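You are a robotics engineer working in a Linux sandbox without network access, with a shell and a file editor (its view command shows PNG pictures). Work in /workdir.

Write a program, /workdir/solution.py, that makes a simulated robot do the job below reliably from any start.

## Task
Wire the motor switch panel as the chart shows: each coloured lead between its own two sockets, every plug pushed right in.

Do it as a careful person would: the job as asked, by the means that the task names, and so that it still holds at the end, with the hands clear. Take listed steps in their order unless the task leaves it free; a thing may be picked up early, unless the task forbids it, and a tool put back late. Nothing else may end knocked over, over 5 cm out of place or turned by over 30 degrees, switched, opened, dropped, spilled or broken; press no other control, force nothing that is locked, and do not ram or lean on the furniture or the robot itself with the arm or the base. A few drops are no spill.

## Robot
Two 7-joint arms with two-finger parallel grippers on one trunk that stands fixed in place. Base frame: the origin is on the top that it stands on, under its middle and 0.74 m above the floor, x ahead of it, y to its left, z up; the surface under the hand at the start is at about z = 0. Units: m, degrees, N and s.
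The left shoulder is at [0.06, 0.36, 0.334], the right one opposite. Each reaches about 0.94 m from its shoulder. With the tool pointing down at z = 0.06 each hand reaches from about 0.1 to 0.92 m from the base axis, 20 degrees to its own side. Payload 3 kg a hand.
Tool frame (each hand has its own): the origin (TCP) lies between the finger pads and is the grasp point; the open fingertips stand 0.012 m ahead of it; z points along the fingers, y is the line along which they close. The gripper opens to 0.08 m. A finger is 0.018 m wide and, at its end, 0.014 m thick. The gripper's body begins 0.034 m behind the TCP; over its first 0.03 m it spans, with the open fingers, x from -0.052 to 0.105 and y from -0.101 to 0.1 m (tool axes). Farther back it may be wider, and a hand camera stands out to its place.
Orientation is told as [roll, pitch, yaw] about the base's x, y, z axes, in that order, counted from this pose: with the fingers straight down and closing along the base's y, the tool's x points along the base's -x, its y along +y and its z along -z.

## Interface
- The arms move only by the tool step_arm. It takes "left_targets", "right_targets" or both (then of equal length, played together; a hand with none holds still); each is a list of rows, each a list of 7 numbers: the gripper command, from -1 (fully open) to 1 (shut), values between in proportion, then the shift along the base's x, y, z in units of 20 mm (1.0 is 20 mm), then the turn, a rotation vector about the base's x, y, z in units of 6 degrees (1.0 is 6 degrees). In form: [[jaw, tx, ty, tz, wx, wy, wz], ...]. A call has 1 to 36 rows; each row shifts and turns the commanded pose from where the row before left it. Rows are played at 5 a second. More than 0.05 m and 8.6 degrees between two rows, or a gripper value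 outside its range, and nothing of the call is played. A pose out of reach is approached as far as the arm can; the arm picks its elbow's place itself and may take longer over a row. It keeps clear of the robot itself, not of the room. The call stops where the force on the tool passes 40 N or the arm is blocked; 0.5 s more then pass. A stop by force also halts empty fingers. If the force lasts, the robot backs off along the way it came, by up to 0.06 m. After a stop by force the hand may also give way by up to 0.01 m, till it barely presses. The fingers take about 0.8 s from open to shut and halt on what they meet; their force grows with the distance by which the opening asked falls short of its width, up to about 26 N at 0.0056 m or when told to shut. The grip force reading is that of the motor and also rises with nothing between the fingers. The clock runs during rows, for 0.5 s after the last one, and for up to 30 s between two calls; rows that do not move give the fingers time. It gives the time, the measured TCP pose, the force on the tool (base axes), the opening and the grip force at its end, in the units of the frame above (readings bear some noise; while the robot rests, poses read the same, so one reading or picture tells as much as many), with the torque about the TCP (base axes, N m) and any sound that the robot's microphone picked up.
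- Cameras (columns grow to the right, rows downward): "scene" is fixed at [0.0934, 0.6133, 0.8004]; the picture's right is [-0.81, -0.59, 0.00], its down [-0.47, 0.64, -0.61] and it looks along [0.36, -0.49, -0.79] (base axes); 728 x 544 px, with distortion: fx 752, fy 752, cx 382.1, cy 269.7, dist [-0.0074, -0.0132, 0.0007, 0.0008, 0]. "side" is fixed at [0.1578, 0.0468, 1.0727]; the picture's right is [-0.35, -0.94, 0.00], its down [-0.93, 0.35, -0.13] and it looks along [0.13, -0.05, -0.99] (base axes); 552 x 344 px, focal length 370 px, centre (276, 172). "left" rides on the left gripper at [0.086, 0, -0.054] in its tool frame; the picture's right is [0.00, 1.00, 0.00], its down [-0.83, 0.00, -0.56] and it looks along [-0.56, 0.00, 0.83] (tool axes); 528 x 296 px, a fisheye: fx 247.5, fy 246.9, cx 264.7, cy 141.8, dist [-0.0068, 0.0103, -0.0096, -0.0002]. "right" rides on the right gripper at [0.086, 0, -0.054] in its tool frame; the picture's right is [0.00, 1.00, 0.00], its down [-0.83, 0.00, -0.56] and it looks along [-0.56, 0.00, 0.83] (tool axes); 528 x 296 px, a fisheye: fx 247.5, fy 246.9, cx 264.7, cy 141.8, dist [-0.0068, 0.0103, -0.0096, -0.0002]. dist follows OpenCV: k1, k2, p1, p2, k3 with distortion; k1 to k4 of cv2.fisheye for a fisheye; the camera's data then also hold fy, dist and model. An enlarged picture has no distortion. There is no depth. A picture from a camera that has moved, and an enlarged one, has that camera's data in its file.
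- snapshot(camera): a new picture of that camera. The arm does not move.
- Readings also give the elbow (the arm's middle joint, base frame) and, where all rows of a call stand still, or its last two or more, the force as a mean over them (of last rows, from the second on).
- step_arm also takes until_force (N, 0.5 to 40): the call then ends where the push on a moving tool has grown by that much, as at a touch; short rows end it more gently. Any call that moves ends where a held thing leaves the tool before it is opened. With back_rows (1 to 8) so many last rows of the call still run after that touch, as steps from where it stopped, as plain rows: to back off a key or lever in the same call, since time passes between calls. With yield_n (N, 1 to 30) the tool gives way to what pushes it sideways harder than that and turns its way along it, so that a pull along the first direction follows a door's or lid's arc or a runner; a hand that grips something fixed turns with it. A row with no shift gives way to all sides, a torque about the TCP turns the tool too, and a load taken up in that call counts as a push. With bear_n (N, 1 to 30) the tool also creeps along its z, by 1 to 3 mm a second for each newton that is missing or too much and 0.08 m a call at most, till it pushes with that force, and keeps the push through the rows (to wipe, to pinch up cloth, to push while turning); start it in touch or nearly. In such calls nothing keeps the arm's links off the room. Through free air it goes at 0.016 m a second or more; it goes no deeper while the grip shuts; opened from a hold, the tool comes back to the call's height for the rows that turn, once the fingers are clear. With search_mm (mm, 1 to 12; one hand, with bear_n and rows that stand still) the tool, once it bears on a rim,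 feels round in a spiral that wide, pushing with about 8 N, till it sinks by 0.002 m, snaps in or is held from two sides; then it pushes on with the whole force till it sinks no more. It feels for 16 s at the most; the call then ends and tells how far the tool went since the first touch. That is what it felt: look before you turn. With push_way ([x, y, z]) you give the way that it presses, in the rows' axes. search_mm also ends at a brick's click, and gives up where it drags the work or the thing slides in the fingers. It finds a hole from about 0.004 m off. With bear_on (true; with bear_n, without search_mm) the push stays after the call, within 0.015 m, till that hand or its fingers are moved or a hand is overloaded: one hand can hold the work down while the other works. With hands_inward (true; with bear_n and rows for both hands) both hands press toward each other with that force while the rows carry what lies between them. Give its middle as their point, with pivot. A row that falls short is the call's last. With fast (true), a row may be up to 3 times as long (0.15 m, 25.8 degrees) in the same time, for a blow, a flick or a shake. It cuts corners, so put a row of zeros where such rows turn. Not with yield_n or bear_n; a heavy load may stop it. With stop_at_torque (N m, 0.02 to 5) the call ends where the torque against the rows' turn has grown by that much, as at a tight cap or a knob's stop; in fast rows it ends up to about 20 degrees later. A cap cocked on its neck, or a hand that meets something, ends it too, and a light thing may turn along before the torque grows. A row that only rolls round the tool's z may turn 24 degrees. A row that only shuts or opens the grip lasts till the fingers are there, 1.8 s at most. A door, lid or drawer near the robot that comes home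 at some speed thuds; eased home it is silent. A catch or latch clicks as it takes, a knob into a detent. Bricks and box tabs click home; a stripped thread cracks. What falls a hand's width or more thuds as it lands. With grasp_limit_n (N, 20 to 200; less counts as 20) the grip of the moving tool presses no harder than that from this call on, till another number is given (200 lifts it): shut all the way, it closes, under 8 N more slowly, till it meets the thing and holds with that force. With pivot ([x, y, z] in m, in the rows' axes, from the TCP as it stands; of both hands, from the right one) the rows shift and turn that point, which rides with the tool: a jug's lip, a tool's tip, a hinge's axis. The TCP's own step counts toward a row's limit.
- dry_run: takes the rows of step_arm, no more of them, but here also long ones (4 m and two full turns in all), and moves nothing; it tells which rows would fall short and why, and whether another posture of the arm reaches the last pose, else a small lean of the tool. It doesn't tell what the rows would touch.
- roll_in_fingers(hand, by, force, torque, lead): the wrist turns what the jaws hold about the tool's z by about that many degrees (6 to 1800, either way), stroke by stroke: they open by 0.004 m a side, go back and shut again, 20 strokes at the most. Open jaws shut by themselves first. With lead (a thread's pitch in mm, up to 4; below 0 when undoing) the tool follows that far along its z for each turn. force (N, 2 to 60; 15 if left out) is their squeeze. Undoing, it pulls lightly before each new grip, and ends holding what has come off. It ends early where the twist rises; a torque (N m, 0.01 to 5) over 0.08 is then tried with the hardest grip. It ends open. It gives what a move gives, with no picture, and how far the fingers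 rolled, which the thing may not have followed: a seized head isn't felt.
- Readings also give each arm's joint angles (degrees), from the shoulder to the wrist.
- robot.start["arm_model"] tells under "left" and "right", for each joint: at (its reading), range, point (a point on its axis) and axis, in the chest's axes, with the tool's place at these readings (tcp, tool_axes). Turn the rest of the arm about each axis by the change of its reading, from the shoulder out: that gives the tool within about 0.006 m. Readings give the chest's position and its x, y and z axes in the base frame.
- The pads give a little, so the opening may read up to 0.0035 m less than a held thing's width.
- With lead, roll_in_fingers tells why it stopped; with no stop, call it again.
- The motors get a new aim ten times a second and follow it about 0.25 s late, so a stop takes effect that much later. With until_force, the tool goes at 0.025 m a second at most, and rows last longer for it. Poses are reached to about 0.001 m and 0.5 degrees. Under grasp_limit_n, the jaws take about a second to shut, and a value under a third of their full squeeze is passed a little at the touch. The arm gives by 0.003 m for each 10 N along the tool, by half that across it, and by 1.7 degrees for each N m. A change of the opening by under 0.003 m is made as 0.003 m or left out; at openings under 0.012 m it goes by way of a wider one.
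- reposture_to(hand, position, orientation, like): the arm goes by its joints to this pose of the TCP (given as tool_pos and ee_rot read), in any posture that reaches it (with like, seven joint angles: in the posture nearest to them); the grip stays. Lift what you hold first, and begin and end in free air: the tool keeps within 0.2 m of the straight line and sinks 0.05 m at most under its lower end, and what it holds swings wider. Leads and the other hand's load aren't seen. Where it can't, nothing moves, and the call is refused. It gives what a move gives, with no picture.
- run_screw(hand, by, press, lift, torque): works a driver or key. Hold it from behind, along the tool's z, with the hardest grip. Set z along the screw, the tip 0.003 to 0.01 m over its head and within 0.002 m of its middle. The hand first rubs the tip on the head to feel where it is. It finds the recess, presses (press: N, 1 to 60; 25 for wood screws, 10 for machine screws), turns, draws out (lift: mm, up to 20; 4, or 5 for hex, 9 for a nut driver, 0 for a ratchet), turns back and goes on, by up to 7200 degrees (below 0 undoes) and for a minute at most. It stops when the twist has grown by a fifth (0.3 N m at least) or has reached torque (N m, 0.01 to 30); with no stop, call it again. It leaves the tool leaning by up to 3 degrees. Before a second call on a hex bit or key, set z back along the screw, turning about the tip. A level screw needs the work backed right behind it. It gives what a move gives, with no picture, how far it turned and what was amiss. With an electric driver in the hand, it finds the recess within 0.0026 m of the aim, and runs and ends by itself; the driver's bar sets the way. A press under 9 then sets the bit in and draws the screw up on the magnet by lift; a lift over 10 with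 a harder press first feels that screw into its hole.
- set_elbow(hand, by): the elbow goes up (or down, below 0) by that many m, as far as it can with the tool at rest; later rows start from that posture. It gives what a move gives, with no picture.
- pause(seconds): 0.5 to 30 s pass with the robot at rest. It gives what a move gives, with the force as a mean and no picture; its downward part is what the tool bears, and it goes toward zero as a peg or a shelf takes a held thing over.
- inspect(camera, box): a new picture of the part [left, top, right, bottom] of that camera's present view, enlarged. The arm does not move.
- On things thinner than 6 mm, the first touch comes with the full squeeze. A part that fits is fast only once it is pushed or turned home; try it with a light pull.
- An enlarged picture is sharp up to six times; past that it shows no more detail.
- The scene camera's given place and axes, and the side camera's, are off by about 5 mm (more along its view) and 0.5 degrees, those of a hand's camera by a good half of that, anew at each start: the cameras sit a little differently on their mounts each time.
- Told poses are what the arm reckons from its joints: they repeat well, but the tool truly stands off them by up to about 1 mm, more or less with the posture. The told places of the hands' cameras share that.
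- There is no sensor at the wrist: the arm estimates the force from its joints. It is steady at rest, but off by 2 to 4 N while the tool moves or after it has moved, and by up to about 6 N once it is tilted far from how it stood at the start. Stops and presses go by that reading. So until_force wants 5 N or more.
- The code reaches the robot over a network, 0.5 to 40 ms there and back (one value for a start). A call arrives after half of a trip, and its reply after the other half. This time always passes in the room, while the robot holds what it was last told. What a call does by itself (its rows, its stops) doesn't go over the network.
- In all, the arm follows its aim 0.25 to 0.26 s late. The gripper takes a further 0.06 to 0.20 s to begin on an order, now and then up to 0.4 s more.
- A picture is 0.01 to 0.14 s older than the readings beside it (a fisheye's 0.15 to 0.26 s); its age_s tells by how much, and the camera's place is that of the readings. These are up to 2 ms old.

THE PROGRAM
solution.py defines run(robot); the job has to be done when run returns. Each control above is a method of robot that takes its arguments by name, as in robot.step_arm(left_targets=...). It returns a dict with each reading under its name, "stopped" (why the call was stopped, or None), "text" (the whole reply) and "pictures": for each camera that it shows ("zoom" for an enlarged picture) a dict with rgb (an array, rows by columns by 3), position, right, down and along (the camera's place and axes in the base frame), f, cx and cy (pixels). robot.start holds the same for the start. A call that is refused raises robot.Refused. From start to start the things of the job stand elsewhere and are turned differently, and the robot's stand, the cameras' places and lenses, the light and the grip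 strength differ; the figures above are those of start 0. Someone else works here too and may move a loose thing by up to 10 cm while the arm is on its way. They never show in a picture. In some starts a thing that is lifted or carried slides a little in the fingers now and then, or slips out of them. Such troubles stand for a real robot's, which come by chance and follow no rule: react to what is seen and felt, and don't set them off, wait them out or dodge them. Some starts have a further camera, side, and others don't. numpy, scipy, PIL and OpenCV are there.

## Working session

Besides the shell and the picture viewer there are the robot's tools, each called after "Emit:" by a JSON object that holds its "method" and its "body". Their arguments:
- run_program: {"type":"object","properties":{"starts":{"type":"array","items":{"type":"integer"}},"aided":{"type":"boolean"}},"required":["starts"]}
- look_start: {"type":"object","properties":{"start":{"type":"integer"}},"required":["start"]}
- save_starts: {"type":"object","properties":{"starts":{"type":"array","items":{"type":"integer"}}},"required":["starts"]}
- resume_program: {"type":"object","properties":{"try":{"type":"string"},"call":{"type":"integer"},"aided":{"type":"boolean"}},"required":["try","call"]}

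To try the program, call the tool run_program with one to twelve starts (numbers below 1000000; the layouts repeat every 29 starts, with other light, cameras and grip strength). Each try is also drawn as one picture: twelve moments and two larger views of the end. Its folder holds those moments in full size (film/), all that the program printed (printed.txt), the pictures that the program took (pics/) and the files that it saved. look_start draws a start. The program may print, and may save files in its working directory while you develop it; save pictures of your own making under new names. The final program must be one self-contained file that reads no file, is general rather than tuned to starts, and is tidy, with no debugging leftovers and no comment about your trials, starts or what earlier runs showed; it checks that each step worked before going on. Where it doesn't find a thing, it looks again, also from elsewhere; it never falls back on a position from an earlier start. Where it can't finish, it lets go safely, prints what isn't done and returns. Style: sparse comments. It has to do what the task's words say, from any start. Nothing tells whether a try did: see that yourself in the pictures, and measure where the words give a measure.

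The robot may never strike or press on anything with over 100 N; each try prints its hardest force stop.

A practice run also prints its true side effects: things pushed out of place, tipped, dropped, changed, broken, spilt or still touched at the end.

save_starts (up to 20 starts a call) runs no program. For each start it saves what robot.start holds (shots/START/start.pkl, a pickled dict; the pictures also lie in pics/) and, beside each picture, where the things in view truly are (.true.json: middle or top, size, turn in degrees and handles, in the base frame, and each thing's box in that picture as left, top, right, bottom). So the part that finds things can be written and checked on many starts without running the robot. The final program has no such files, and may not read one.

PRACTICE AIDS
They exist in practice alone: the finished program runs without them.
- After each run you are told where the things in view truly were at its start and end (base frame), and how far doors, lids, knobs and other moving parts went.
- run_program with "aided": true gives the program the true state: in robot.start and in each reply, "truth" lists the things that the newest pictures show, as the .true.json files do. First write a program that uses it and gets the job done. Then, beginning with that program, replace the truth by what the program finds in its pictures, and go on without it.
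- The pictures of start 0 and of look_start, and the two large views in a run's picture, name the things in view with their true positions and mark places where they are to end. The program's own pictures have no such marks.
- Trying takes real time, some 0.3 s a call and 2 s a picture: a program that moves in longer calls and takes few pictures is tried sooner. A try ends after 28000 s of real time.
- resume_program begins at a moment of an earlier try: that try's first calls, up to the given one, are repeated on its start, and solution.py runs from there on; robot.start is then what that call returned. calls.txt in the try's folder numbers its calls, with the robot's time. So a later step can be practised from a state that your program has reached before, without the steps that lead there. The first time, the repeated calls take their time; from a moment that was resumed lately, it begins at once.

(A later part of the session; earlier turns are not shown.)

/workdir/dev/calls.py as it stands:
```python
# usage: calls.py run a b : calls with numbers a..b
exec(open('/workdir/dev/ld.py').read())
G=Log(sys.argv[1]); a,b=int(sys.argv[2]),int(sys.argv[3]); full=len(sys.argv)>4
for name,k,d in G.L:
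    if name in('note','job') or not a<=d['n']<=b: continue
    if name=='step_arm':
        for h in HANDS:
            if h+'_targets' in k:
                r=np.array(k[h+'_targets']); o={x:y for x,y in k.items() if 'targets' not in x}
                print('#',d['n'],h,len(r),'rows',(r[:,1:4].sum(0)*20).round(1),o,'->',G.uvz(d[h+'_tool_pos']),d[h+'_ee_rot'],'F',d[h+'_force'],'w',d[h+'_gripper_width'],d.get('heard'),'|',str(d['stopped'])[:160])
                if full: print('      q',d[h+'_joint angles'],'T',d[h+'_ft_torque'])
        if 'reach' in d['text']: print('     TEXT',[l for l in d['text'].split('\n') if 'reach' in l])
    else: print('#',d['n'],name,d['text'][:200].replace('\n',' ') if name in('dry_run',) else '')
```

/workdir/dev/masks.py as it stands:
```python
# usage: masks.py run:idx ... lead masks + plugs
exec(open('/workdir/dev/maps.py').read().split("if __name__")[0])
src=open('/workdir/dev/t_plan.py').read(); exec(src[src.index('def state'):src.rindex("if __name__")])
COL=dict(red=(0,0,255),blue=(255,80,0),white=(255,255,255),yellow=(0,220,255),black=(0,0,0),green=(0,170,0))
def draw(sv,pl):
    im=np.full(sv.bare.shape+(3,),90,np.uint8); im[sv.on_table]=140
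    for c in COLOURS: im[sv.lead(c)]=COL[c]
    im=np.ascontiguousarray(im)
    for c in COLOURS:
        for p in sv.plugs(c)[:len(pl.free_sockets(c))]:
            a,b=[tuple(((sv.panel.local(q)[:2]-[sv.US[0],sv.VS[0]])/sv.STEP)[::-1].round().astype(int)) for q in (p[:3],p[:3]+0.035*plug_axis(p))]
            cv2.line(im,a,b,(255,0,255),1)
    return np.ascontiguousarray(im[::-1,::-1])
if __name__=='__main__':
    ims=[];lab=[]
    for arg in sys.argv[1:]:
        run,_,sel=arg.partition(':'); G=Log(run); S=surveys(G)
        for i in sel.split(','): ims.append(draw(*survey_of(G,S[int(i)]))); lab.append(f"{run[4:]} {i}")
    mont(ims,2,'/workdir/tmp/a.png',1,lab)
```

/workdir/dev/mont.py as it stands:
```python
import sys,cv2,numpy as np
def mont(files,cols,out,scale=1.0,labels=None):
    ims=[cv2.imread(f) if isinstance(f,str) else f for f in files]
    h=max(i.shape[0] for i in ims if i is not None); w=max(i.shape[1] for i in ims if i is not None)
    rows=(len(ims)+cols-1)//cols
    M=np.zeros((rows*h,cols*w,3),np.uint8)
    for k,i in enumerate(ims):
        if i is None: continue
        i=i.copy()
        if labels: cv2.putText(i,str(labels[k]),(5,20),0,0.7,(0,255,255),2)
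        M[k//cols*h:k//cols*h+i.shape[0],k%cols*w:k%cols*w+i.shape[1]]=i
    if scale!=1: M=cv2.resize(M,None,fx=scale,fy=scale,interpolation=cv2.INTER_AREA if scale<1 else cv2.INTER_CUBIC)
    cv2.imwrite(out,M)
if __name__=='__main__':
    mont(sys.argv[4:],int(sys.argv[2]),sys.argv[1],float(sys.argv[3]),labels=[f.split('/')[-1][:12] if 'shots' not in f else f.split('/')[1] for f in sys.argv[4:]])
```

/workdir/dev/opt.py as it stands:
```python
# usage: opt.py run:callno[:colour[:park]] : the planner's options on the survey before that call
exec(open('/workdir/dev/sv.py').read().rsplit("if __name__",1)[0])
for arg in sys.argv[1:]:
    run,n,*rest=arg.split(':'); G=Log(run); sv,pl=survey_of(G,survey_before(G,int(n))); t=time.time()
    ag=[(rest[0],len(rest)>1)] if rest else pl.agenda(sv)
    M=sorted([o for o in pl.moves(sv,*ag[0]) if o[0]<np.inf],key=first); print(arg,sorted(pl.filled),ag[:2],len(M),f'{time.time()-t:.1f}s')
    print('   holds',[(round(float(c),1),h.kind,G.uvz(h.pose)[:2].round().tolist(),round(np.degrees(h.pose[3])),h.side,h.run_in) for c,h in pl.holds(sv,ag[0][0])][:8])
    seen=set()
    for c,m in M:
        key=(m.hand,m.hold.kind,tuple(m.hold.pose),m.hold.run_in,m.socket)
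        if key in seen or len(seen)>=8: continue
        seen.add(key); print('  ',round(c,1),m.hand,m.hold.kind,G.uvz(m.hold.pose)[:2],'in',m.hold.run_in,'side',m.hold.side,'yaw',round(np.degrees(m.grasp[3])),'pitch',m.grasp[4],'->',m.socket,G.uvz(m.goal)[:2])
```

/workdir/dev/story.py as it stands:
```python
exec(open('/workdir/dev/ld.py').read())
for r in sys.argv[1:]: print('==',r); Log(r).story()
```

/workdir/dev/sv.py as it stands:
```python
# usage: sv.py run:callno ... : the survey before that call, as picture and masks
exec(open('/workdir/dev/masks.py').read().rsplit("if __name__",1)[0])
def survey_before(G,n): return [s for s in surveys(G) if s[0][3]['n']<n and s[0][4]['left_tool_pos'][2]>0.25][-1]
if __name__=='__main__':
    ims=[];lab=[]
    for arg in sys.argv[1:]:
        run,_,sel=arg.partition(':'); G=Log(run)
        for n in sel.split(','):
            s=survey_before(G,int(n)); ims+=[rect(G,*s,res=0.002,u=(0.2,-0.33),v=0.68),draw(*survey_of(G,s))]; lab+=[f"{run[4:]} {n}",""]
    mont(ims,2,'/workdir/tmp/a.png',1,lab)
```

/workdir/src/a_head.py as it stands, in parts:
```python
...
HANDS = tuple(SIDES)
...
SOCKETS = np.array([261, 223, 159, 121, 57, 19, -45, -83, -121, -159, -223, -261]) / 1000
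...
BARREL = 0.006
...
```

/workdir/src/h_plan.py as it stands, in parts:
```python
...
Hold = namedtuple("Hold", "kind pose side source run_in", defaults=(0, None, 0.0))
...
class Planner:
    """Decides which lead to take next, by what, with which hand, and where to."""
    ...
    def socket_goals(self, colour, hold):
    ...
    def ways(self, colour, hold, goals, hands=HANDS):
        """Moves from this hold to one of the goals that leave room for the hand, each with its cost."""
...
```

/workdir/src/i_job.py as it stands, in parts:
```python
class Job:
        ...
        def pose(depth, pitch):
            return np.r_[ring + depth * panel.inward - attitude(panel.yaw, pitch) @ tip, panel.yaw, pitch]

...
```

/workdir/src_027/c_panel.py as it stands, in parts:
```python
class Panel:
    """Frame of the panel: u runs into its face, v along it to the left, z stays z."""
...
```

Emit:
{"method": "run_program", "body": {"starts": [37,21,2,20,33,55], "aided": true}}

```text
start 37: the program ran to its end; ended at 486 s after 321 calls; force stops 0; side effects: none; picture: runs/028_start37/film.png
truly, at the start (base frame, m): yellow link lead middle [0.203, 0.155, 0.003]; yellow plug middle [0.284, 0.181, 0.006], turned -87.0 degrees; yellow plug middle [0.286, 0.138, 0.006], turned -85.0 degrees; green link lead middle [0.288, 0.104, 0.003]; green plug middle [0.365, 0.141, 0.006], turned -79.0 degrees; green plug middle [0.373, 0.096, 0.006], turned -80.0 degrees; blue link lead middle [0.227, -0.053, 0.003]; blue plug middle [0.303, 0.075, 0.006], turned -77.0 degrees; blue plug middle [0.351, -0.134, 0.006], turned -77.0 degrees; red link lead middle [0.284, -0.24, 0.005]; red plug middle [0.356, -0.191, 0.006], turned -68.0 degrees; red plug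 middle [0.366, -0.23, 0.006], turned -68.0 degrees; black link lead middle [0.29, -0.296, 0.004]; black plug middle [0.368, -0.329, 0.006], turned -125.0 degrees; black plug middle [0.349, -0.355, 0.006], turned -120.0 degrees; white link lead middle [0.347, 0.326, 0.003]
truly, at the end (base frame, m): yellow link lead middle [0.342, -0.056, 0.031]; yellow plug middle [0.42, -0.022, 0.05], turned -90.0 degrees; yellow plug middle [0.42, -0.086, 0.05], turned -90.0 degrees; green link lead middle [0.351, -0.25, 0.038]; green plug middle [0.42, -0.302, 0.05], turned -90.0 degrees; green plug middle [0.42, -0.2, 0.05], turned -89.0 degrees; blue link lead middle [0.341, 0.029, 0.028]; blue plug middle [0.42, 0.182, 0.05], turned -90.0 degrees; blue plug middle [0.42, -0.124, 0.05], turned -90.0 degrees; red link lead middle [0.353, 0.167, 0.037]; red plug middle [0.42, 0.118, 0.05], turned -90.0 degrees; red plug middle [0.42, 0.22, 0.05], turned -90.0 degrees; black link lead middle [0.341, -0.213, 0.04]; black plug middle [0.42, -0.264, 0.05], turned 90.0 degrees; black plug middle [0.42, -0.162, 0.05], turned 90.0 degrees; white link lead middle [0.34, 0.048, 0.036]
All six leads are wired and every plug is right in.

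start 21: the program ran to its end; ended at 484 s after 327 calls; force stops 0; side effects: none; picture: runs/028_start21/film.png
truly, at the start (base frame, m): yellow link lead middle [0.272, 0.184, 0.003]; yellow plug middle [0.344, 0.231, 0.006], turned -72.0 degrees; yellow plug middle [0.358, 0.187, 0.006], turned -72.0 degrees; green link lead middle [0.246, 0.101, 0.003]; green plug middle [0.325, 0.134, 0.006], turned -83.0 degrees; green plug middle [0.331, 0.088, 0.006], turned -83.0 degrees; blue link lead middle [0.268, -0.047, 0.003]; blue plug middle [0.381, 0.049, 0.006], turned -96.0 degrees; blue plug middle [0.358, -0.164, 0.006], turned -96.0 degrees; red link lead middle [0.283, -0.231, 0.003]; red plug middle [0.367, -0.216, 0.006], turned -96.0 degrees; red plug middle [0.363, -0.262, 0.006], turned -96.0 degrees; black link lead middle [0.286, -0.315, 0.003]; black plug middle [0.368, -0.341, 0.006], turned -123.0 degrees; black plug middle [0.343, -0.38, 0.006], turned -123.0 degrees; white link lead middle [0.329, 0.311, 0.003]
truly, at the end (base frame, m): yellow link lead middle [0.34, -0.054, 0.034]; yellow plug middle [0.42, -0.022, 0.05], turned -90.0 degrees; yellow plug middle [0.42, -0.086, 0.05], turned -90.0 degrees; green link lead middle [0.352, -0.25, 0.035]; green plug middle [0.42, -0.302, 0.05], turned -90.0 degrees; green plug middle [0.42, -0.2, 0.05], turned -89.0 degrees; blue link lead middle [0.342, 0.03, 0.028]; blue plug middle [0.42, 0.182, 0.05], turned -90.0 degrees; blue plug middle [0.42, -0.124, 0.05], turned -90.0 degrees; red link lead middle [0.353, 0.167, 0.038]; red plug middle [0.42, 0.118, 0.05], turned -90.0 degrees; red plug middle [0.42, 0.22, 0.05], turned -90.0 degrees; black link lead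 middle [0.342, -0.212, 0.035]; black plug middle [0.42, -0.162, 0.05], turned -90.0 degrees; black plug middle [0.42, -0.264, 0.05], turned -89.0 degrees; white link lead middle [0.339, 0.047, 0.037]
All six leads are wired and every plug is right in.

start 2: the program ran to its end; ended at 2232 s after 1507 calls; force stops 0; side effects: none; picture: runs/028_start2/film.png
truly, at the start (base frame, m): yellow link lead middle [0.229, 0.11, 0.003]; yellow plug middle [0.31, 0.14, 0.006], turned -85.0 degrees; yellow plug middle [0.314, 0.094, 0.006], turned -85.0 degrees; green link lead middle [0.288, 0.048, 0.003]; green plug middle [0.373, 0.061, 0.006], turned -96.0 degrees; green plug middle [0.367, 0.015, 0.006], turned -96.0 degrees; blue link lead middle [0.242, -0.149, 0.003]; blue plug middle [0.331, -0.03, 0.006], turned -83.0 degrees; blue plug middle [0.358, -0.243, 0.006], turned -83.0 degrees; red link lead middle [0.245, -0.327, 0.003]; red plug middle [0.329, -0.31, 0.006], turned -94.0 degrees; red plug middle [0.325, -0.356, 0.006], turned -94.0 degrees; black link lead middle [0.219, -0.408, 0.003]; black plug middle [0.304, -0.393, 0.006], turned -95.0 degrees; black plug middle [0.3, -0.438, 0.006], turned -95.0 degrees; white link lead middle [0.392, 0.273, 0.003]
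truly, at the end (base frame, m): yellow link lead middle [0.342, -0.156, 0.03]; yellow plug middle [0.42, -0.122, 0.05], turned -90.0 degrees; yellow plug middle [0.42, -0.186, 0.05], turned -90.0 degrees; green link lead middle [0.321, -0.305, 0.017]; green plug middle [0.344, -0.23, 0.006], turned -59.0 degrees; green plug middle [0.42, -0.3, 0.05], turned -90.0 degrees; blue link lead middle [0.357, -0.071, 0.027]; blue plug middle [0.42, 0.082, 0.05], turned -90.0 degrees; blue plug middle [0.42, -0.224, 0.05], turned -90.0 degrees; red link lead middle [0.353, 0.067, 0.038]; red plug middle [0.42, 0.018, 0.05], turned -91.0 degrees; red plug middle [0.42, 0.12, 0.05], turned -90.0 degrees; black link lead middle [0.347, -0.314, 0.026]; black plug middle [0.42, -0.262, 0.05], turned -90.0 degrees; black plug middle [0.42, -0.364, 0.05], turned -90.0 degrees; white link lead middle [0.341, -0.053, 0.032]
Trying again: the fingers met something beside the green lead
Trying again: the fingers met something beside the green lead
Trying again: the fingers met something beside the green lead
Trying again: there is no room for the hand at the green lead
Trying again: there is no room for the hand at the green lead
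Trying again: there is no room for the hand at the green lead
Trying again: the fingers met something beside the green lead
Trying again: the fingers met something beside the green lead
Trying again: there is no room for the hand at the green lead
Trying again: the fingers met something beside the green lead
Giving up: too many attempts failed
Not done: the green lead is not wired

start 20: the program ran to its end; ended at 507 s after 338 calls; force stops 0; side effects: none; picture: runs/028_start20/film.png
truly, at the start (base frame, m): yellow link lead middle [0.202, 0.213, 0.003]; yellow plug middle [0.286, 0.233, 0.006], turned -92.0 degrees; yellow plug middle [0.284, 0.187, 0.006], turned -92.0 degrees; green link lead middle [0.278, 0.021, 0.003]; green plug middle [0.363, 0.014, 0.006], turned -110.0 degrees; green plug middle [0.348, -0.029, 0.006], turned -110.0 degrees; blue link lead middle [0.223, -0.045, 0.003]; blue plug middle [0.328, 0.061, 0.006], turned -91.0 degrees; blue plug middle [0.324, -0.154, 0.006], turned -91.0 degrees; red link lead middle [0.227, -0.254, 0.003]; red plug middle [0.302, -0.213, 0.006], turned -77.0 degrees; red plug middle [0.313, -0.257, 0.006], turned -76.0 degrees; black link lead middle [0.255, -0.337, 0.003]; black plug middle [0.34, -0.328, 0.006], turned -99.0 degrees; black plug middle [0.332, -0.373, 0.006], turned -99.0 degrees; white link lead middle [0.374, 0.381, 0.003]
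truly, at the end (base frame, m): yellow link lead middle [0.34, -0.055, 0.034]; yellow plug middle [0.42, -0.022, 0.05], turned -90.0 degrees; yellow plug middle [0.42, -0.086, 0.05], turned -90.0 degrees; green link lead middle [0.353, -0.249, 0.036]; green plug middle [0.42, -0.302, 0.05], turned -90.0 degrees; green plug middle [0.42, -0.2, 0.05], turned -90.0 degrees; blue link lead middle [0.342, 0.03, 0.028]; blue plug middle [0.42, 0.182, 0.05], turned -90.0 degrees; blue plug middle [0.42, -0.124, 0.05], turned -90.0 degrees; red link lead middle [0.353, 0.168, 0.037]; red plug middle [0.42, 0.118, 0.05], turned -91.0 degrees; red plug middle [0.42, 0.22, 0.05], turned -90.0 degrees; black link lead middle [0.342, -0.212, 0.036]; black plug middle [0.42, -0.162, 0.05], turned -90.0 degrees; black plug middle [0.42, -0.264, 0.05], turned -90.0 degrees; white link lead middle [0.342, 0.047, 0.031]
All six leads are wired and every plug is right in.

start 33: the program ran to its end; ended at 602 s after 396 calls; force stops 1, the hardest at 41 N; side effects: none; picture: runs/028_start33/film.png
truly, at the start (base frame, m): yellow link lead middle [0.214, 0.219, 0.003]; yellow plug middle [0.299, 0.223, 0.006], turned -102.0 degrees; yellow plug middle [0.29, 0.178, 0.006], turned -102.0 degrees; green link lead middle [0.292, 0.142, 0.003]; green plug middle [0.368, 0.181, 0.006], turned -78.0 degrees; green plug middle [0.377, 0.136, 0.006], turned -78.0 degrees; blue link lead middle [0.255, -0.051, 0.003]; blue plug middle [0.344, 0.068, 0.006], turned -84.0 degrees; blue plug middle [0.369, -0.146, 0.006], turned -84.0 degrees; red link lead middle [0.198, -0.109, 0.004]; red plug middle [0.279, -0.08, 0.006], turned -86.0 degrees; red plug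 middle [0.281, -0.126, 0.006], turned -85.0 degrees; black link lead middle [0.282, -0.241, 0.003]; black plug middle [0.367, -0.236, 0.006], turned -102.0 degrees; black plug middle [0.358, -0.281, 0.006], turned -101.0 degrees; white link lead middle [0.249, 0.319, 0.003]
truly, at the end (base frame, m): yellow link lead middle [0.341, -0.054, 0.032]; yellow plug middle [0.42, -0.022, 0.05], turned -90.0 degrees; yellow plug middle [0.42, -0.086, 0.05], turned -90.0 degrees; green link lead middle [0.353, -0.249, 0.036]; green plug middle [0.42, -0.302, 0.05], turned -90.0 degrees; green plug middle [0.42, -0.2, 0.05], turned -90.0 degrees; blue link lead middle [0.341, 0.029, 0.028]; blue plug middle [0.42, 0.182, 0.05], turned -90.0 degrees; blue plug middle [0.42, -0.124, 0.05], turned -90.0 degrees; red link lead middle [0.354, 0.167, 0.036]; red plug middle [0.42, 0.118, 0.05], turned -91.0 degrees; red plug middle [0.42, 0.22, 0.05], turned -90.0 degrees; black link lead middle [0.343, -0.21, 0.035]; black plug middle [0.42, -0.162, 0.05], turned -90.0 degrees; black plug middle [0.42, -0.264, 0.05], turned -89.0 degrees; white link lead middle [0.34, 0.049, 0.036]
Trying again: the black plug did not go home
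All six leads are wired and every plug is right in.

start 55: the program ran to its end; ended at 526 s after 339 calls; force stops 0; side effects: none; picture: runs/028_start55/film.png
truly, at the start (base frame, m): yellow link lead middle [0.24, 0.339, 0.003]; yellow plug middle [0.31, 0.388, 0.006], turned -70.0 degrees; yellow plug middle [0.326, 0.345, 0.006], turned -72.0 degrees; green link lead middle [0.217, 0.286, 0.005]; green plug middle [0.295, 0.262, 0.006], turned -120.0 degrees; green plug middle [0.29, 0.246, 0.006], turned -105.0 degrees; blue link lead middle [0.261, 0.133, 0.003]; blue plug middle [0.375, 0.249, 0.006], turned -93.0 degrees; blue plug middle [0.365, 0.034, 0.006], turned -93.0 degrees; red link lead middle [0.223, -0.033, 0.003]; red plug middle [0.296, 0.012, 0.006], turned -74.0 degrees; red plug middle [0.309, -0.032, 0.006], turned -74.0 degrees; black link lead middle [0.313, -0.247, 0.003]; black plug middle [0.383, -0.198, 0.006], turned -70.0 degrees; black plug middle [0.399, -0.241, 0.006], turned -70.0 degrees; white link lead middle [0.346, 0.532, 0.003]
truly, at the end (base frame, m): yellow link lead middle [0.34, 0.096, 0.034]; yellow plug middle [0.42, 0.128, 0.05], turned -90.0 degrees; yellow plug middle [0.42, 0.064, 0.05], turned -90.0 degrees; green link lead middle [0.352, -0.1, 0.036]; green plug middle [0.42, -0.152, 0.05], turned -90.0 degrees; green plug middle [0.42, -0.05, 0.05], turned -89.0 degrees; blue link lead middle [0.337, 0.173, 0.027]; blue plug middle [0.42, 0.332, 0.05], turned -90.0 degrees; blue plug middle [0.42, 0.026, 0.05], turned -90.0 degrees; red link lead middle [0.352, 0.318, 0.035]; red plug middle [0.42, 0.268, 0.05], turned -91.0 degrees; red plug middle [0.42, 0.37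, 0.05], turned -89.0 degrees; black link lead middle [0.342, -0.063, 0.035]; black plug middle [0.42, -0.012, 0.05], turned -90.0 degrees; black plug middle [0.42, -0.114, 0.05], turned -90.0 degrees; white link lead middle [0.34, 0.199, 0.033]
All six leads are wired and every plug is right in.
```

```bash
cd /workdir; python3 dev/story.py 028_start2 | cut -c1-170 | head -120; python3 dev/story.py 028_start33 | cut -c1-170 | tail -22
```

```text
== 028_start2
#15 t=21 yellow park right plug [-122.  280.] 5 hand 5 0.0 goal [  11. -530.] side -1 cost 4.7
#32 t=55 green park left plug [-62. 154.] -6 hand -6 0.0 goal [ 71. 560.] side 1 cost 15.2
#48 t=86 blue -> 7 left plug [ -70. -103.] 7 hand 7 0.0 goal  side 1 cost 0.7
#69 t=112 blue -> 1 left plug [-98. 110.] 6 hand 6 0.0 goal  side -1 cost 0.4
     # 80 STOP/heard stopped in row 5 (left hand): it sank and bears again, or is held from two sides; the comm None
       search 11.9  F [-2.1, -1.2, -1.5] w 0.0104
#91 t=142 yellow -> 6 right plug [  -4. -586.] -5 hand -5 0.0 goal  side 1 cost 1.4
#114 t=180 yellow -> 5 left plug [-36.  24.] 13 hand 1 -0.25 goal  side -1 cost 2.9
     #121 fit d=[2.7 0.1 0.3] rise -4.7 q 0.82 ring [-0.1  0.2] 0.55 err [ 3.54 -0.08 -1.03] tilt 84 yaw 2
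#134 t=206 white park left plug [ 44. 438.] 1 hand 1 0.0 goal [ 11. 470.] side -1 cost 9.2
#150 t=236 white -> 4 left plug [ -1. 421.] -4 hand -4 0.0 goal  side 1 cost 1.4
#173 t=271 white -> 3 left plug [-45. 122.] 13 hand 1 -0.13 goal  side -1 cost 1.9
#194 t=299 red -> 0 left plug [-101. -217.] -5 hand -5 0.0 goal  side 1 cost 4.1
#217 t=336 red -> 2 right plug [-42. 334.] 22 hand -1 -0.13 goal  side -1 cost 3.8
#238 t=365 black -> 8 right plug [-124. -252.] -5 hand -5 0.2 goal  side -1 cost 8.5
#262 t=402 black -> 10 left plug [ -32. -189.] -19 hand -1 -0.32 goal  side 1 cost 6.5
#283 t=429 green park left plug [ 79. 559.] 5 hand 5 0.0 goal [ 71. 440.] side 1 cost 23.9
#299 t=458 green park left plug [ 78. 440.] 4 hand 4 0.0 goal [ 71. 530.] side 1 cost 27.9
#316 t=489 green park left plug [ 77. 529.] 6 hand 6 0.0 goal [ 71. 470.] side 1 cost 32.0
#332 t=518 green -> 9 left plug [ 79. 469.] 5 hand 5 -0.25 goal  side 1 cost 34.9
     #341 fit d=[1.2 0.3 0. ] rise -4.9 q 0.78 ring [0.  0.4] 0.53 err [ 1.85 -0.25 -0.96] tilt 84 yaw -2
#355 t=556 green park left plug [-51. -73.] 27 hand 15 -0.3 goal [-93. -89.] side -1 cost 28.5
     # 357 trouble {'text': 'the fingers met something beside the green lead'}
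#364 t=569 green park left plug [-50. -74.] 29 hand 6 -0.25 goal [-101.  -89.] side -1 cost 35.8
#380 t=591 green park left plug [-80. -73.] 40 hand 22 -0.13 goal [-100.  -89.] side -1 cost 31.2
#395 t=611 green park left plug [-82. -75.] 38 hand 20 0.0 goal [-99. -89.] side -1 cost 35.0
#409 t=630 green park left plug [-84. -76.] 36 hand 24 -0.13 goal [-100.  -89.] side -1 cost 38.6
#423 t=649 green park left plug [-82. -75.] 34 hand 22 -0.13 goal [-100.  -89.] side -1 cost 42.6
#437 t=668 green park left plug [-82. -77.] 35 hand 23 -0.13 goal [-100.  -89.] side -1 cost 46.1
#449 t=684 green -> 9 left seated [ -10. -159.] 0 hand 0 -0.25 goal  side 1 cost 46.7
     # 454 STOP/heard None pop
#471 t=721 green -> 9 left seated [ -10. -159.] 0 hand 0 -0.25 goal  side -1 cost 54.4
     # 476 STOP/heard None pop
#493 t=758 green -> 9 left seated [ -10. -159.] 0 hand 0 -0.25 goal  side 1 cost 62.7
     # 498 STOP/heard None pop
#518 t=799 green park left plug [-48. -82.] 11 hand 11 -0.25 goal [-86. -89.] side -1 cost 54.7
     # 520 trouble {'text': 'the fingers met something beside the green lead'}
#527 t=813 green park left plug [-48. -83.] 10 hand 4 -0.13 goal [-100.  -89.] side -1 cost 56.0
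#543 t=834 green park left plug [-85. -75.] 34 hand 22 0.0 goal [ -81. -109.] side -1 cost 54.3
#557 t=852 green park left plug [-53. -80.] 18 hand 6 -0.13 goal [-82. -89.] side -1 cost 64.8
#573 t=873 green park left plug [-63. -67.] 26 hand 9 0.0 goal [-99. -89.] side -1 cost 61.5
     # 575 trouble {'text': 'the fingers met something beside the green lead'}
#582 t=886 green park left plug [-62. -67.] 26 hand 14 -0.25 goal [-101.  -89.] side -1 cost 67.6
#598 t=908 green park left plug [-79. -72.] 35 hand 18 0.0 goal [-99. -89.] side -1 cost 67.1
#612 t=927 green park left plug [-82. -69.] 38 hand 38 -0.25 goal [ -83. -109.] side -1 cost 70.4
#623 t=943 green -> 9 left seated [ -10. -159.] 0 hand 0 -0.25 goal  side -1 cost 70.4
     # 628 STOP/heard None pop
#645 t=979 green -> 9 left seated [ -10. -159.] 0 hand 0 -0.25 goal  side 1 cost 78.7
     # 650 STOP/heard None pop
#670 t=1020 green park left plug [-50. -82.] 10 hand 4 -0.13 goal [-82. -89.] side -1 cost 80.2
#686 t=1041 green park left plug [-66. -79.] 21 hand 15 -0.13 goal [-100.  -89.] side -1 cost 76.3
#700 t=1060 green park left plug [-79. -76.] 30 hand 25 -0.25 goal [-101.  -89.] side -1 cost 82.0
#714 t=1079 green park left plug [-80. -78.] 30 hand 19 0.0 goal [-99. -89.] side -1 cost 85.1
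#725 t=1094 green -> 9 left seated [ -10. -159.] 0 hand 0 -0.25 goal  side -1 cost 86.4
     # 730 STOP/heard None pop
     #736 fit d=[1.5 0.3 0.3] rise 2.5 q 0.83 ring [-0.1  0.6] 0.56 err [-0.6  -0.48  0.  ] tilt 92 yaw 0
     # 740 STOP/heard stopped in row 5 (left hand): it sank and bears again, or is held from two sides; the comm None
       search 13.1  F [-2.8, -0.1, -1.4] w 0.0101
#748 t=1133 green -> 9 left seated [ -10. -159.] 0 hand 0 -0.25 goal  side 1 cost 94.7
     # 753 STOP/heard None pop
#769 t=1169 green park left plug [-44. -87.] 6 hand 0 -0.13 goal [-82. -89.] side -1 cost 95.0
     # 771 trouble {'text': 'there is no room for the hand at the green lead'}
#776 t=1177 green park left plug [-50. -86.] 9 hand 3 -0.3 goal [-111.  -89.] side -1 cost 100.2
     # 778 trouble {'text': 'there is no room for the hand at the green lead'}
#796 t=1190 green park left plug [-45. -87.] 6 hand 0 -0.13 goal [-82. -89.] side -1 cost 99.7
     # 798 trouble {'text': 'there is no room for the hand at the green lead'}
#802 t=1198 green -> 9 left seated [ -10. -159.] 0 hand 0 -0.25 goal  side -1 cost 102.4
     # 807 STOP/heard None pop
#824 t=1235 green -> 9 left seated [ -10. -159.] 0 hand 0 -0.25 goal  side 1 cost 110.7
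     # 829 STOP/heard None pop
#849 t=1276 green park right plug [-50. -82.] 9 hand 3 0.0 goal [-81. -89.] side -1 cost 104.5
     # 851 trouble {'text': 'the fingers met something beside the green lead'}
#858 t=1289 green park left plug [-45. -86.] 8 hand 8 -0.25 goal [-104.  -89.] side -1 cost 108.9
#874 t=1311 green park left plug [-85. -77.] 31 hand 26 -0.13 goal [-100.  -89.] side -1 cost 94.3
#888 t=1330 green park left plug [-82. -77.] 30 hand 19 0.0 goal [-99. -89.] side -1 cost 97.9
#902 t=1349 green park left plug [-80. -77.] 29 hand 17 0.0 goal [-99. -89.] side -1 cost 101.4
#916 t=1368 green park left plug [-79. -77.] 28 hand 22 -0.13 goal [-100.  -89.] side -1 cost 105.1
#930 t=1387 green park left plug [-82. -77.] 30 hand 24 -0.13 goal [-100.  -89.] side -1 cost 109.9
#944 t=1406 green park left plug [-81. -77.] 29 hand 23 -0.13 goal [-100.  -89.] side -1 cost 113.7
#958 t=1426 green park left plug [-77. -79.] 26 hand 20 0.0 goal [-99. -89.] side -1 cost 116.2
#970 t=1442 green -> 9 left seated [ -10. -159.] 0 hand 0 -0.25 goal  side -1 cost 118.4
     # 975 STOP/heard None pop
#992 t=1478 green -> 9 left seated [ -10. -159.] 0 hand 0 -0.25 goal  side 1 cost 126.7
     # 997 STOP/heard None pop
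#1014 t=1515 green -> 9 left seated [ -10. -159.] 0 hand 0 -0.25 goal  side -1 cost 134.4
     # 1019 STOP/heard None pop
#1039 t=1556 green park left plug [ -50. -150.] -17 hand 1 -0.3 goal [-93. -89.] side -1 cost 130.7
     # 1041 trouble {'text': 'the fingers met something beside the green lead'}
#1045 t=1566 green park left plug [ -49. -134.] -12 hand -6 -0.3 goal [-111.  -89.] side -1 cost 127.3
     # 1047 trouble {'text': 'there is no room for the hand at the green lead'}
#1065 t=1577 green -> 9 left seated [ -10. -159.] 0 hand 0 -0.25 goal  side 1 cost 142.7
     # 1070 STOP/heard None pop
#1090 t=1618 green park left plug [-52. -91.] 12 hand 12 -0.25 goal [-86. -89.] side -1 cost 139.5
#1105 t=1638 green park left plug [-68. -80.] 24 hand 12 0.0 goal [-99. -89.] side -1 cost 124.4
#1119 t=1657 green park left plug [-85. -75.] 37 hand 37 0.0 goal [-99. -89.] side -1 cost 130.6
#1133 t=1676 green park left plug [-87. -72.] 37 hand 37 -0.13 goal [ -82. -109.] side -1 cost 134.3
#1147 t=1695 green park left plug [-63. -81.] 22 hand 10 0.0 goal [-99. -89.] side -1 cost 136.6
#1161 t=1714 green park left plug [-88. -70.] 38 hand 38 -0.13 goal [-100. -109.] side -1 cost 142.9
#1175 t=1734 green park left plug [-80. -89.] 30 hand 30 -0.25 goal [-83. -89.] side -1 cost 144.1
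#1186 t=1749 green -> 9 left seated [ -10. -159.] 0 hand 0 -0.25 goal  side -1 cost 150.4
     # 1191 STOP/heard None pop
     #1197 fit d=[1.5 0.1 0.5] rise 4.0 q 0.75 ring [-0.2  0.7] 0.55 err [-0.71 -0.8  -0.01] tilt 94 yaw 1
#1211 t=1790 green park left plug [ -57. -143.] -5 hand 1 0.0 goal [-81. -89.] side -1 cost 155.7
     # 1213 trouble {'text': 'the fingers met something beside the green lead'}
#1217 t=1799 green -> 9 left seated [ -10. -159.] 0 hand 0 -0.25 goal  side 1 cost 158.7
     # 1222 STOP/heard None pop
#1242 t=1841 green park left plug [-59. -91.] 15 hand 15 -0.25 goal [-83. -89.] side -1 cost 150.5
#1256 t=1860 green park left plug [-67. -78.] 26 hand 20 -0.25 goal [-101.  -89.] side -1 cost 152.8
#1271 t=1880 green park left plug [-85. -72.] 38 hand 38 -0.13 goal [ -82. -109.] side -1 cost 159.1
#1285 t=1899 green park left plug [-65. -96.] 18 hand 18 -0.13 goal [-100. -109.] side -1 cost 160.2
#1299 t=1918 green park left plug [-82. -91.] 31 hand 31 -0.25 goal [-83. -89.] side -1 cost 164.1
#1310 t=1934 green -> 9 left seated [ -10. -159.] 0 hand 0 -0.25 goal  side -1 cost 166.4
     # 1315 STOP/heard None pop
#1332 t=1970 green -> 9 left seated [ -10. -159.] 0 hand 0 -0.25 goal  side 1 cost 174.7
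     # 1337 STOP/heard None pop
     #1343 fit d=[2.2 0.5 0.3] rise 3.1 q 0.81 ring [0.1 0.5] 0.54 err [-0.59 -0.1   0.22] tilt 93 yaw 1
#1357 t=2012 green park left plug [-57. -91.] 12 hand 12 -0.25 goal [-83. -89.] side -1 cost 170.6
#1371 t=2030 green park left plug [-68. -79.] 25 hand 13 0.0 goal [-99. -89.] side -1 cost 172.4
#1385 t=2049 green park left plug [-86. -78.] 32 hand 27 -0.13 goal [-100.  -89.] side -1 cost 178.1
       push 8.3 False F [-1.2, -0.7, 0.0] w 0.0099
       push 9.7 False F [-1.7, -0.1, 1.6] w 0.0099
       push 10.1 False F [-2.9, -1.1, 2.9] w 0.0099
#188 t=296 white -> 3 right plug [-35. 124.] 15 hand 3 -0.25 goal  side -1 cost 4.3
     #195 fit d=[-1.5  0.1 -0. ] rise -2.7 q 0.62 ring [-0.8 -1.1] 0.53 
#209 t=324 black -> 8 left plug [ -62. -194.] -12 hand -12 0.0 goal  side -1 cost 0.2
#232 t=360 black -> 10 left plug [ -31. -184.] -20 hand -3 -0.32 goal  side 1 cost 5.8
     #239 fit d=[-0.3 -0.  -0.6] rise -6.0 q 0.56 ring [-0.1 -1.2] 0.58 err [-4.43  0.45 -0.66] tilt 90 yaw 1
     # 243 STOP/heard stopped in row 5 (left hand): it sank and bears again, or is held from two sides; the comm None
       search 7.1  F [-2.8, 1.4, 0.1] w 0.0099
       push 8.7 False F [-3.2, 2.5, 2.3] w 0.0099
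       push 9.0 False F [-4.2, 4.1, 0.5] w 0.0099
       push 9.8 False F [-2.3, 4.6, 2.3] w 0.0102
     #254 fit d=[-1.3 -0.1  0.2] rise 5.1 q 0.59 ring [ 0.1 -1.4] 0.58 err [-1.77 -0.12  0.8 ] tilt 90 yaw 1
       search 1.8  F [-8.7, 2.2, 0.1] w 0.0102
     # 261 trouble {'text': 'the black plug did not go home'}
#274 t=431 black -> 10 left plug [ -97. -230.] -43 hand -43 -0.25 goal  side 1 cost 2.6
#295 t=460 red -> 0 left plug [ 80. 559.] 4 hand 4 0.0 goal  side 1 cost 3.0
     #306 fit d=[ 0.8 -0.4 -0.5] rise -2.3 q 0.93 ring [-0.4 -0.4] 0.36 err [ 0.36 -0.08 -1.12] tilt 87 yaw 0
#320 t=504 red -> 2 right plug [-46. 337.] 25 hand 8 -0.25 goal  side -1 cost 2.6
#341 t=532 green -> 11 left plug [ 21. 499.] -6 hand -6 -0.25 goal  side -1 cost 6.4
#365 t=577 green -> 9 left plug [ -46. -338.] -24 hand -7 -0.25 goal  side 1 cost 4.5
```

```bash
cd /workdir; python3 dev/story.py 026_start2 | cut -c1-170 | sed -n '12,24p'; python3 dev/opt.py 028_start2:283 028_start2:355 028_start2:409; python3 dev/calls.py 028_start2 277 283 | cut -c1-300; python3 dev/calls.py 028_start2 403 409 | cut -c1-300;  python3 dev/sv.py 028_start2:283,355,409 026_start2:300
```

```text
#144 t=242 white -> 4 right plug [ -2. 410.] -12 hand -12 0.0 goal  side 1 cost 1.2
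     # 154 STOP/heard stopped in row 5 (right hand): it sank and bears again, or is held from two sides; the com None
       search 11.3  F [-1.8, -1.6, -1.2] w 0.0104
#162 t=275 white -> 4 left seated [-10.  57.] 0 hand 0 0.0 goal  side 1 cost 14.1
     # 167 STOP/heard None pop
#185 t=313 white -> 3 left plug [-42. 127.] 14 hand 2 -0.25 goal  side -1 cost 2.7
     #190 fit d=[0.3 0.3 0. ] rise -5.2 q 0.74 ring [0.1 0. ] 0.44 
#204 t=339 red -> 0 left plug [-102. -216.] -5 hand -5 0.0 goal  side 1 cost 4.1
#225 t=375 red -> 2 right plug [-48. 335.] 25 hand 2 -0.13 goal  side -1 cost 2.8
     # 234 STOP/heard stopped in row 5 (right hand): it sank and bears again, or is held from two sides; the com None
       search 10.9  F [-1.5, 0.7, -1.6] w 0.0101
#245 t=405 black -> 8 right plug [-125. -252.] -5 hand -5 0.2 goal  side -1 cost 8.5
#267 t=442 black -> 10 left plug [ -42. -196.] -26 hand -3 -0.25 goal  side 1 cost 5.2
028_start2:283 [0, 1, 2, 3, 4, 5, 6, 7, 8, 10] [('green', False)] 219 2.0s
   holds [(0.0, 'plug', [78.0, 558.0], 6, 1, 0.0), (3.0, 'plug', [78.0, 558.0], 6, 1, 0.02), (3.0, 'plug', [78.0, 558.0], 6, 1, -0.012), (0.0, 'plug', [56.0, 614.0], 7, -1, 0.0), (3.0, 'plug', [56.0, 614.0], 7, -1, 0.02), (3.0, 'plug', [56.0, 614.0], 7, -1, -0.012)]
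   20.0 left plug [ 78.  558.2] in 0.0 side 1 yaw 6 pitch 0.0 -> None [ 71. 440.]
   20.9 left plug [ 56.1 613.9] in 0.0 side -1 yaw 7 pitch 0.0 -> None [ 11. 470.]
   23.0 left plug [ 78.  558.2] in -0.012 side 1 yaw 6 pitch 0.0 -> None [ 71. 440.]
   23.2 left plug [ 78.  558.2] in 0.02 side 1 yaw 6 pitch 0.0 -> None [ 71. 440.]
   23.8 left plug [ 56.1 613.9] in 0.02 side -1 yaw 7 pitch 0.0 -> None [ 11. 470.]
   23.9 left plug [ 56.1 613.9] in -0.012 side -1 yaw 7 pitch 0.0 -> None [ 11. 470.]
   34.7 left plug [ 56.1 613.9] in 0.0 side -1 yaw 7 pitch -0.25 -> 9 [ -47.3 -159. ]
   34.9 left plug [ 78.  558.2] in 0.0 side 1 yaw 6 pitch -0.25 -> 9 [ -47.3 -159. ]
028_start2:355 [0, 1, 2, 3, 4, 5, 6, 7, 8, 9, 10] [('green', False)] 78 1.1s
   holds [(3.1, 'plug', [-53.0, -72.0], 29, -1, 0.0), (3.9, 'plug', [-53.0, -72.0], 29, -1, 0.02), (8.9, 'plug', [-53.0, -72.0], 29, -1, -0.036), (14.0, 'seated', [-10.0, -159.0], 0, 1, 0.0)]
   13.7 left plug [-52.6 -72.4] in 0.0 side -1 yaw 17 pitch -0.3 -> None [-92.9 -89. ]
   14.6 left plug [-52.6 -72.4] in 0.02 side -1 yaw 17 pitch -0.3 -> None [-92.9 -89. ]
   19.7 right plug [-52.6 -72.4] in 0.0 side -1 yaw 11 pitch -0.25 -> None [-83.3 -89. ]
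   20.7 right plug [-52.6 -72.4] in 0.02 side -1 yaw 11 pitch -0.25 -> None [-83.3 -89. ]
   37.4 left seated [ -10. -159.] in 0.0 side 1 yaw 0 pitch -0.25 -> None [ 68.7 440. ]
   38.1 right seated [ -10. -159.] in 0.0 side 1 yaw 0 pitch -0.25 -> None [ -51.3 -590. ]
   46.7 left seated [ -10. -159.] in 0.0 side 1 yaw 0 pitch -0.25 -> 9 [ -47.3 -159. ]
   52.4 right seated [ -10. -159.] in 0.0 side 1 yaw 0 pitch -0.25 -> 9 [ -47.3 -159. ]
028_start2:409 [0, 1, 2, 3, 4, 5, 6, 7, 8, 9, 10] [('green', False)] 114 1.2s
   holds [(0.0, 'plug', [-86.0, -76.0], 37, -1, 0.0), (3.0, 'plug', [-86.0, -76.0], 37, -1, 0.02), (3.0, 'plug', [-86.0, -76.0], 37, -1, -0.012), (14.0, 'seated', [-10.0, -159.0], 0, 1, 0.0)]
   10.6 left plug [-86.  -76.1] in 0.0 side -1 yaw 25 pitch -0.13 -> None [-100.1  -89. ]
   13.6 left plug [-86.  -76.1] in 0.02 side -1 yaw 25 pitch -0.13 -> None [-100.1  -89. ]
   14.0 left plug [-86.  -76.1] in -0.012 side -1 yaw 25 pitch -0.25 -> None [-101.3  -89. ]
   14.4 right plug [-86.  -76.1] in 0.0 side -1 yaw 25 pitch 0.0 -> None [-99. -89.]
   17.4 right plug [-86.  -76.1] in -0.012 side -1 yaw 14 pitch 0.0 -> None [-99. -89.]
   17.7 right plug [-86.  -76.1] in 0.02 side -1 yaw 25 pitch 0.0 -> None [-99. -89.]
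   37.4 left seated [ -10. -159.] in 0.0 side 1 yaw 0 pitch -0.25 -> None [ 68.7 440. ]
   38.1 right seated [ -10. -159.] in 0.0 side 1 yaw 0 pitch -0.25 -> None [ -51.3 -590. ]
# 277 left 16 rows [-43.3 473.8 203.6] {} -> [-70.6 250.4 298.6] [0.0, 24.0, -0.7] F [-1.6, -0.8, -0.5] w 0.0202 None | None
# 277 right 16 rows [ 36.9 249.3 -35. ] {} -> [ -69.4 -250.   300.7] [0.3, 23.8, -0.4] F [1.1, 0.5, -1.7] w 0.0205 None | None
# 278 snapshot 
# 279 snapshot 
# 280 dry_run every row is in reach
# 281 left 12 rows [ 132.4  305.4 -195. ] {} -> [ 59.1 557.3 103.4] [0.0, -0.3, 5.6] F [-0.1, -0.3, -1.5] w 0.0202 None | None
# 281 right 12 rows [ -36.9 -249.3   35. ] {} -> [-104.4 -499.9  335.7] [0.1, -0.2, 0.2] F [1.6, 0.6, -0.4] w 0.0205 None | None
# 282 snapshot 
# 283 dry_run every row is in reach
# 403 left 14 rows [ 31.9 338.7 250.8] {} -> [-69.7 249.7 300.2] [-0.2, 24.0, -0.3] F [-1.0, -0.7, 0.0] w 0.0202 None | None
# 403 right 14 rows [ 36.9 249.3 -35. ] {} -> [ -70.1 -250.1  300.8] [0.3, 24.0, 0.4] F [0.2, 0.3, -2.2] w 0.0205 None | None
# 404 snapshot 
# 405 snapshot 
# 406 dry_run every row is in reach
# 407 left 12 rows [ -33.6 -336.9 -195. ] {} -> [-100.8  -87.4  104.4] [-0.2, 0.1, 36.8] F [-2.3, -0.7, -1.1] w 0.0202 None | None
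# 407 right 12 rows [ -36.9 -249.3   35. ] {} -> [-104.8 -499.8  335.2] [-0.1, 0.2, 0.6] F [-0.3, 0.5, -1.9] w 0.0205 None | None
# 408 snapshot 
# 409 dry_run every row is in reach
```

View /workdir/tmp/a.png

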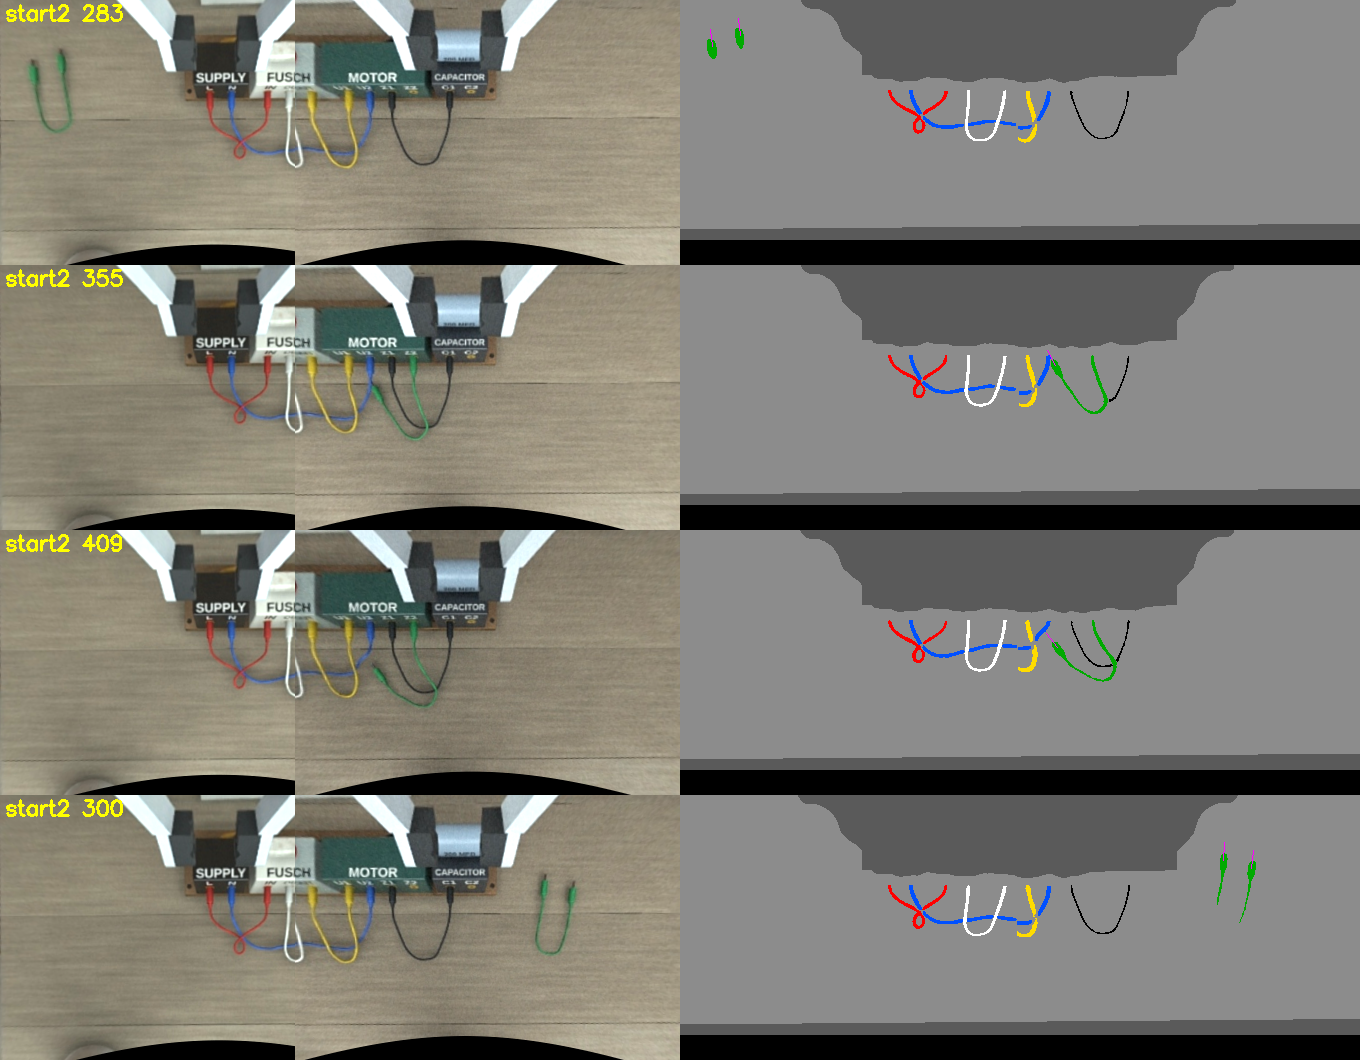

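```bash
cd /workdir; cat > dev/t_reach.py <<'EOF'
exec(open('/workdir/dev/ld.py').read())
W=dict(red=[0,2],blue=[1,7],white=[3,4],yellow=[5,6],black=[8,10],green=[9,11])
if len(sys.argv)>1: exec(sys.argv[1])
for x in (0.36,0.38,0.40,0.43,0.47):
    row=[]
    for y in (-0.2,-0.17,-0.141,-0.12,-0.09,-0.04,0.06,0.109,0.14,0.2):
        pl=Planner(Panel(x,y,0),W); worst=[]
        for s,c in ((11,'green'),(10,'black'),(0,'red'),(1,'blue')):
            pl.filled={[k for k in W[c] if k!=s][0]:c}
            best=(np.inf,)
            for hand in HANDS:
                hold=Hold('plug',pl.panel.pose(-0.06,SOCKETS[s]-np.sign(SOCKETS[s])*0.05,BARREL),1)
                for cost,m in pl.ways(c,hold,pl.socket_goals(c,hold),[hand]): best=min(best,(cost,hand[0],m.grasp[4]))
            worst.append((best,s))
        b,s=max(worst); row.append(f"{s}:{b[0]:.1f}"+(f"{b[1]}{b[2]:+.2f}" if len(b)>1 else '      '))
    print(x,' '.join(f'{r:>13}' for r in row))
EOF
python3 dev/t_reach.py; echo; python3 dev/t_reach.py HOVER=0; python3 dev/lay.py 2>/dev/null | head -40; python3 - <<'EOF'
import pickle,glob
f=sorted(glob.glob('/workdir/shots/*/start.pkl'))[0]
d=pickle.load(open(f,'rb')); print([j['range'] for j in d['arm_model']['right']['joints']] if 'joints' in d['arm_model']['right'] else d['arm_model']['right'])
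EOF
```

```text
0.36  11:inf        11:inf        11:inf        11:inf        11:inf        11:2.8l-0.25  10:1.2l-0.25   0:2.3r+0.00   0:inf         1:inf      
0.38  11:inf        11:inf        11:inf        11:3.8l-0.25  11:3.0l-0.25  11:1.6l-0.25  10:1.2l-0.25   0:2.6r-0.13   0:inf         1:inf      
0.4  11:inf        11:inf        11:inf        11:3.7l-0.25  11:1.8l-0.25  11:1.1l-0.25  10:1.1l-0.25   0:2.9r-0.25   0:5.0l+0.00   1:5.0l+0.00
0.43  10:inf        11:inf        11:inf        11:6.4l-0.32  11:2.4l-0.25  11:1.1l-0.25   0:1.1r-0.13   0:2.9l+0.00   0:3.0l+0.00   1:3.0l+0.00
0.47  10:5.3r-0.25  10:5.3r-0.25  11:5.3r-0.25  11:5.3r-0.25  11:3.7l-0.25  11:1.2l-0.25   0:1.8r-0.25   0:2.1l+0.00   1:2.1l+0.00   1:2.2l+0.00

0.36  11:inf        11:inf        11:inf        11:inf        11:inf        11:2.8l-0.25  10:1.2l-0.25   0:2.3r+0.00   0:inf         1:inf      
0.38  11:inf        11:inf        11:inf        11:3.8l-0.25  11:3.0l-0.25  11:1.6l-0.25  10:1.2l-0.25   0:2.6r-0.13   0:inf         1:inf      
0.4  11:inf        11:inf        11:inf        11:3.7l-0.25  11:1.8l-0.25  11:1.1l-0.25  10:1.1l-0.25   0:2.9r-0.25   0:5.0l+0.00   1:5.0l+0.00
0.43  10:inf        11:inf        11:inf        11:6.4l-0.32  11:2.4l-0.25  11:1.1l-0.25   0:1.1r-0.13   0:2.9l+0.00   0:3.0l+0.00   1:3.0l+0.00
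0.47  10:5.3r-0.25  10:5.3r-0.25  11:5.3r-0.25  11:5.3r-0.25  11:3.7l-0.25  11:1.2l-0.25   0:1.8r-0.25   0:2.1l+0.00   1:2.1l+0.00   1:2.2l+0.00
{'at': [15.45, 10.85, 5.29, 99.79, -1.07, 69.35, 20.94], 'range': [[-164.0, 164.0], [-99.0, 99.0], [-164.0, 164.0], [6.0, 174.0], [-164.0, 164.0], [-33.0, 179.0], [-209.0, 119.0]], 'point': [[0.06, -0.36, 0.0], [0.06, -0.36, 0.0], [0.1174, -0.3441, 0.3104], [0.1931, -0.3153, 0.2949], [0.5563, -0.1774, 0.237], [0.5563, -0.1774, 0.237], [0.6385, -0.1458, 0.1301]], 'axis': [[0.0, 0.0, 1.0], [-0.2664, 0.9639, 0.0], [0.1815, 0.0502, 0.9821], [-0.3525, 0.9356, 0.0174], [0.8738, 0.3357, -0.3518], [-0.3587, 0.9335, -0.0001], [0.0008, 0.0002, -1.0]], 'slides': [False, False, False, False, False, False, False], 'tcp': [0.6386, -0.1458, 0.0301], 'tool_axes': [[-1.0, -0.0014, -0.0008], [-0.0014, 1.0, 0.0002], [0.0008, 0.0002, -1.0]]}
```

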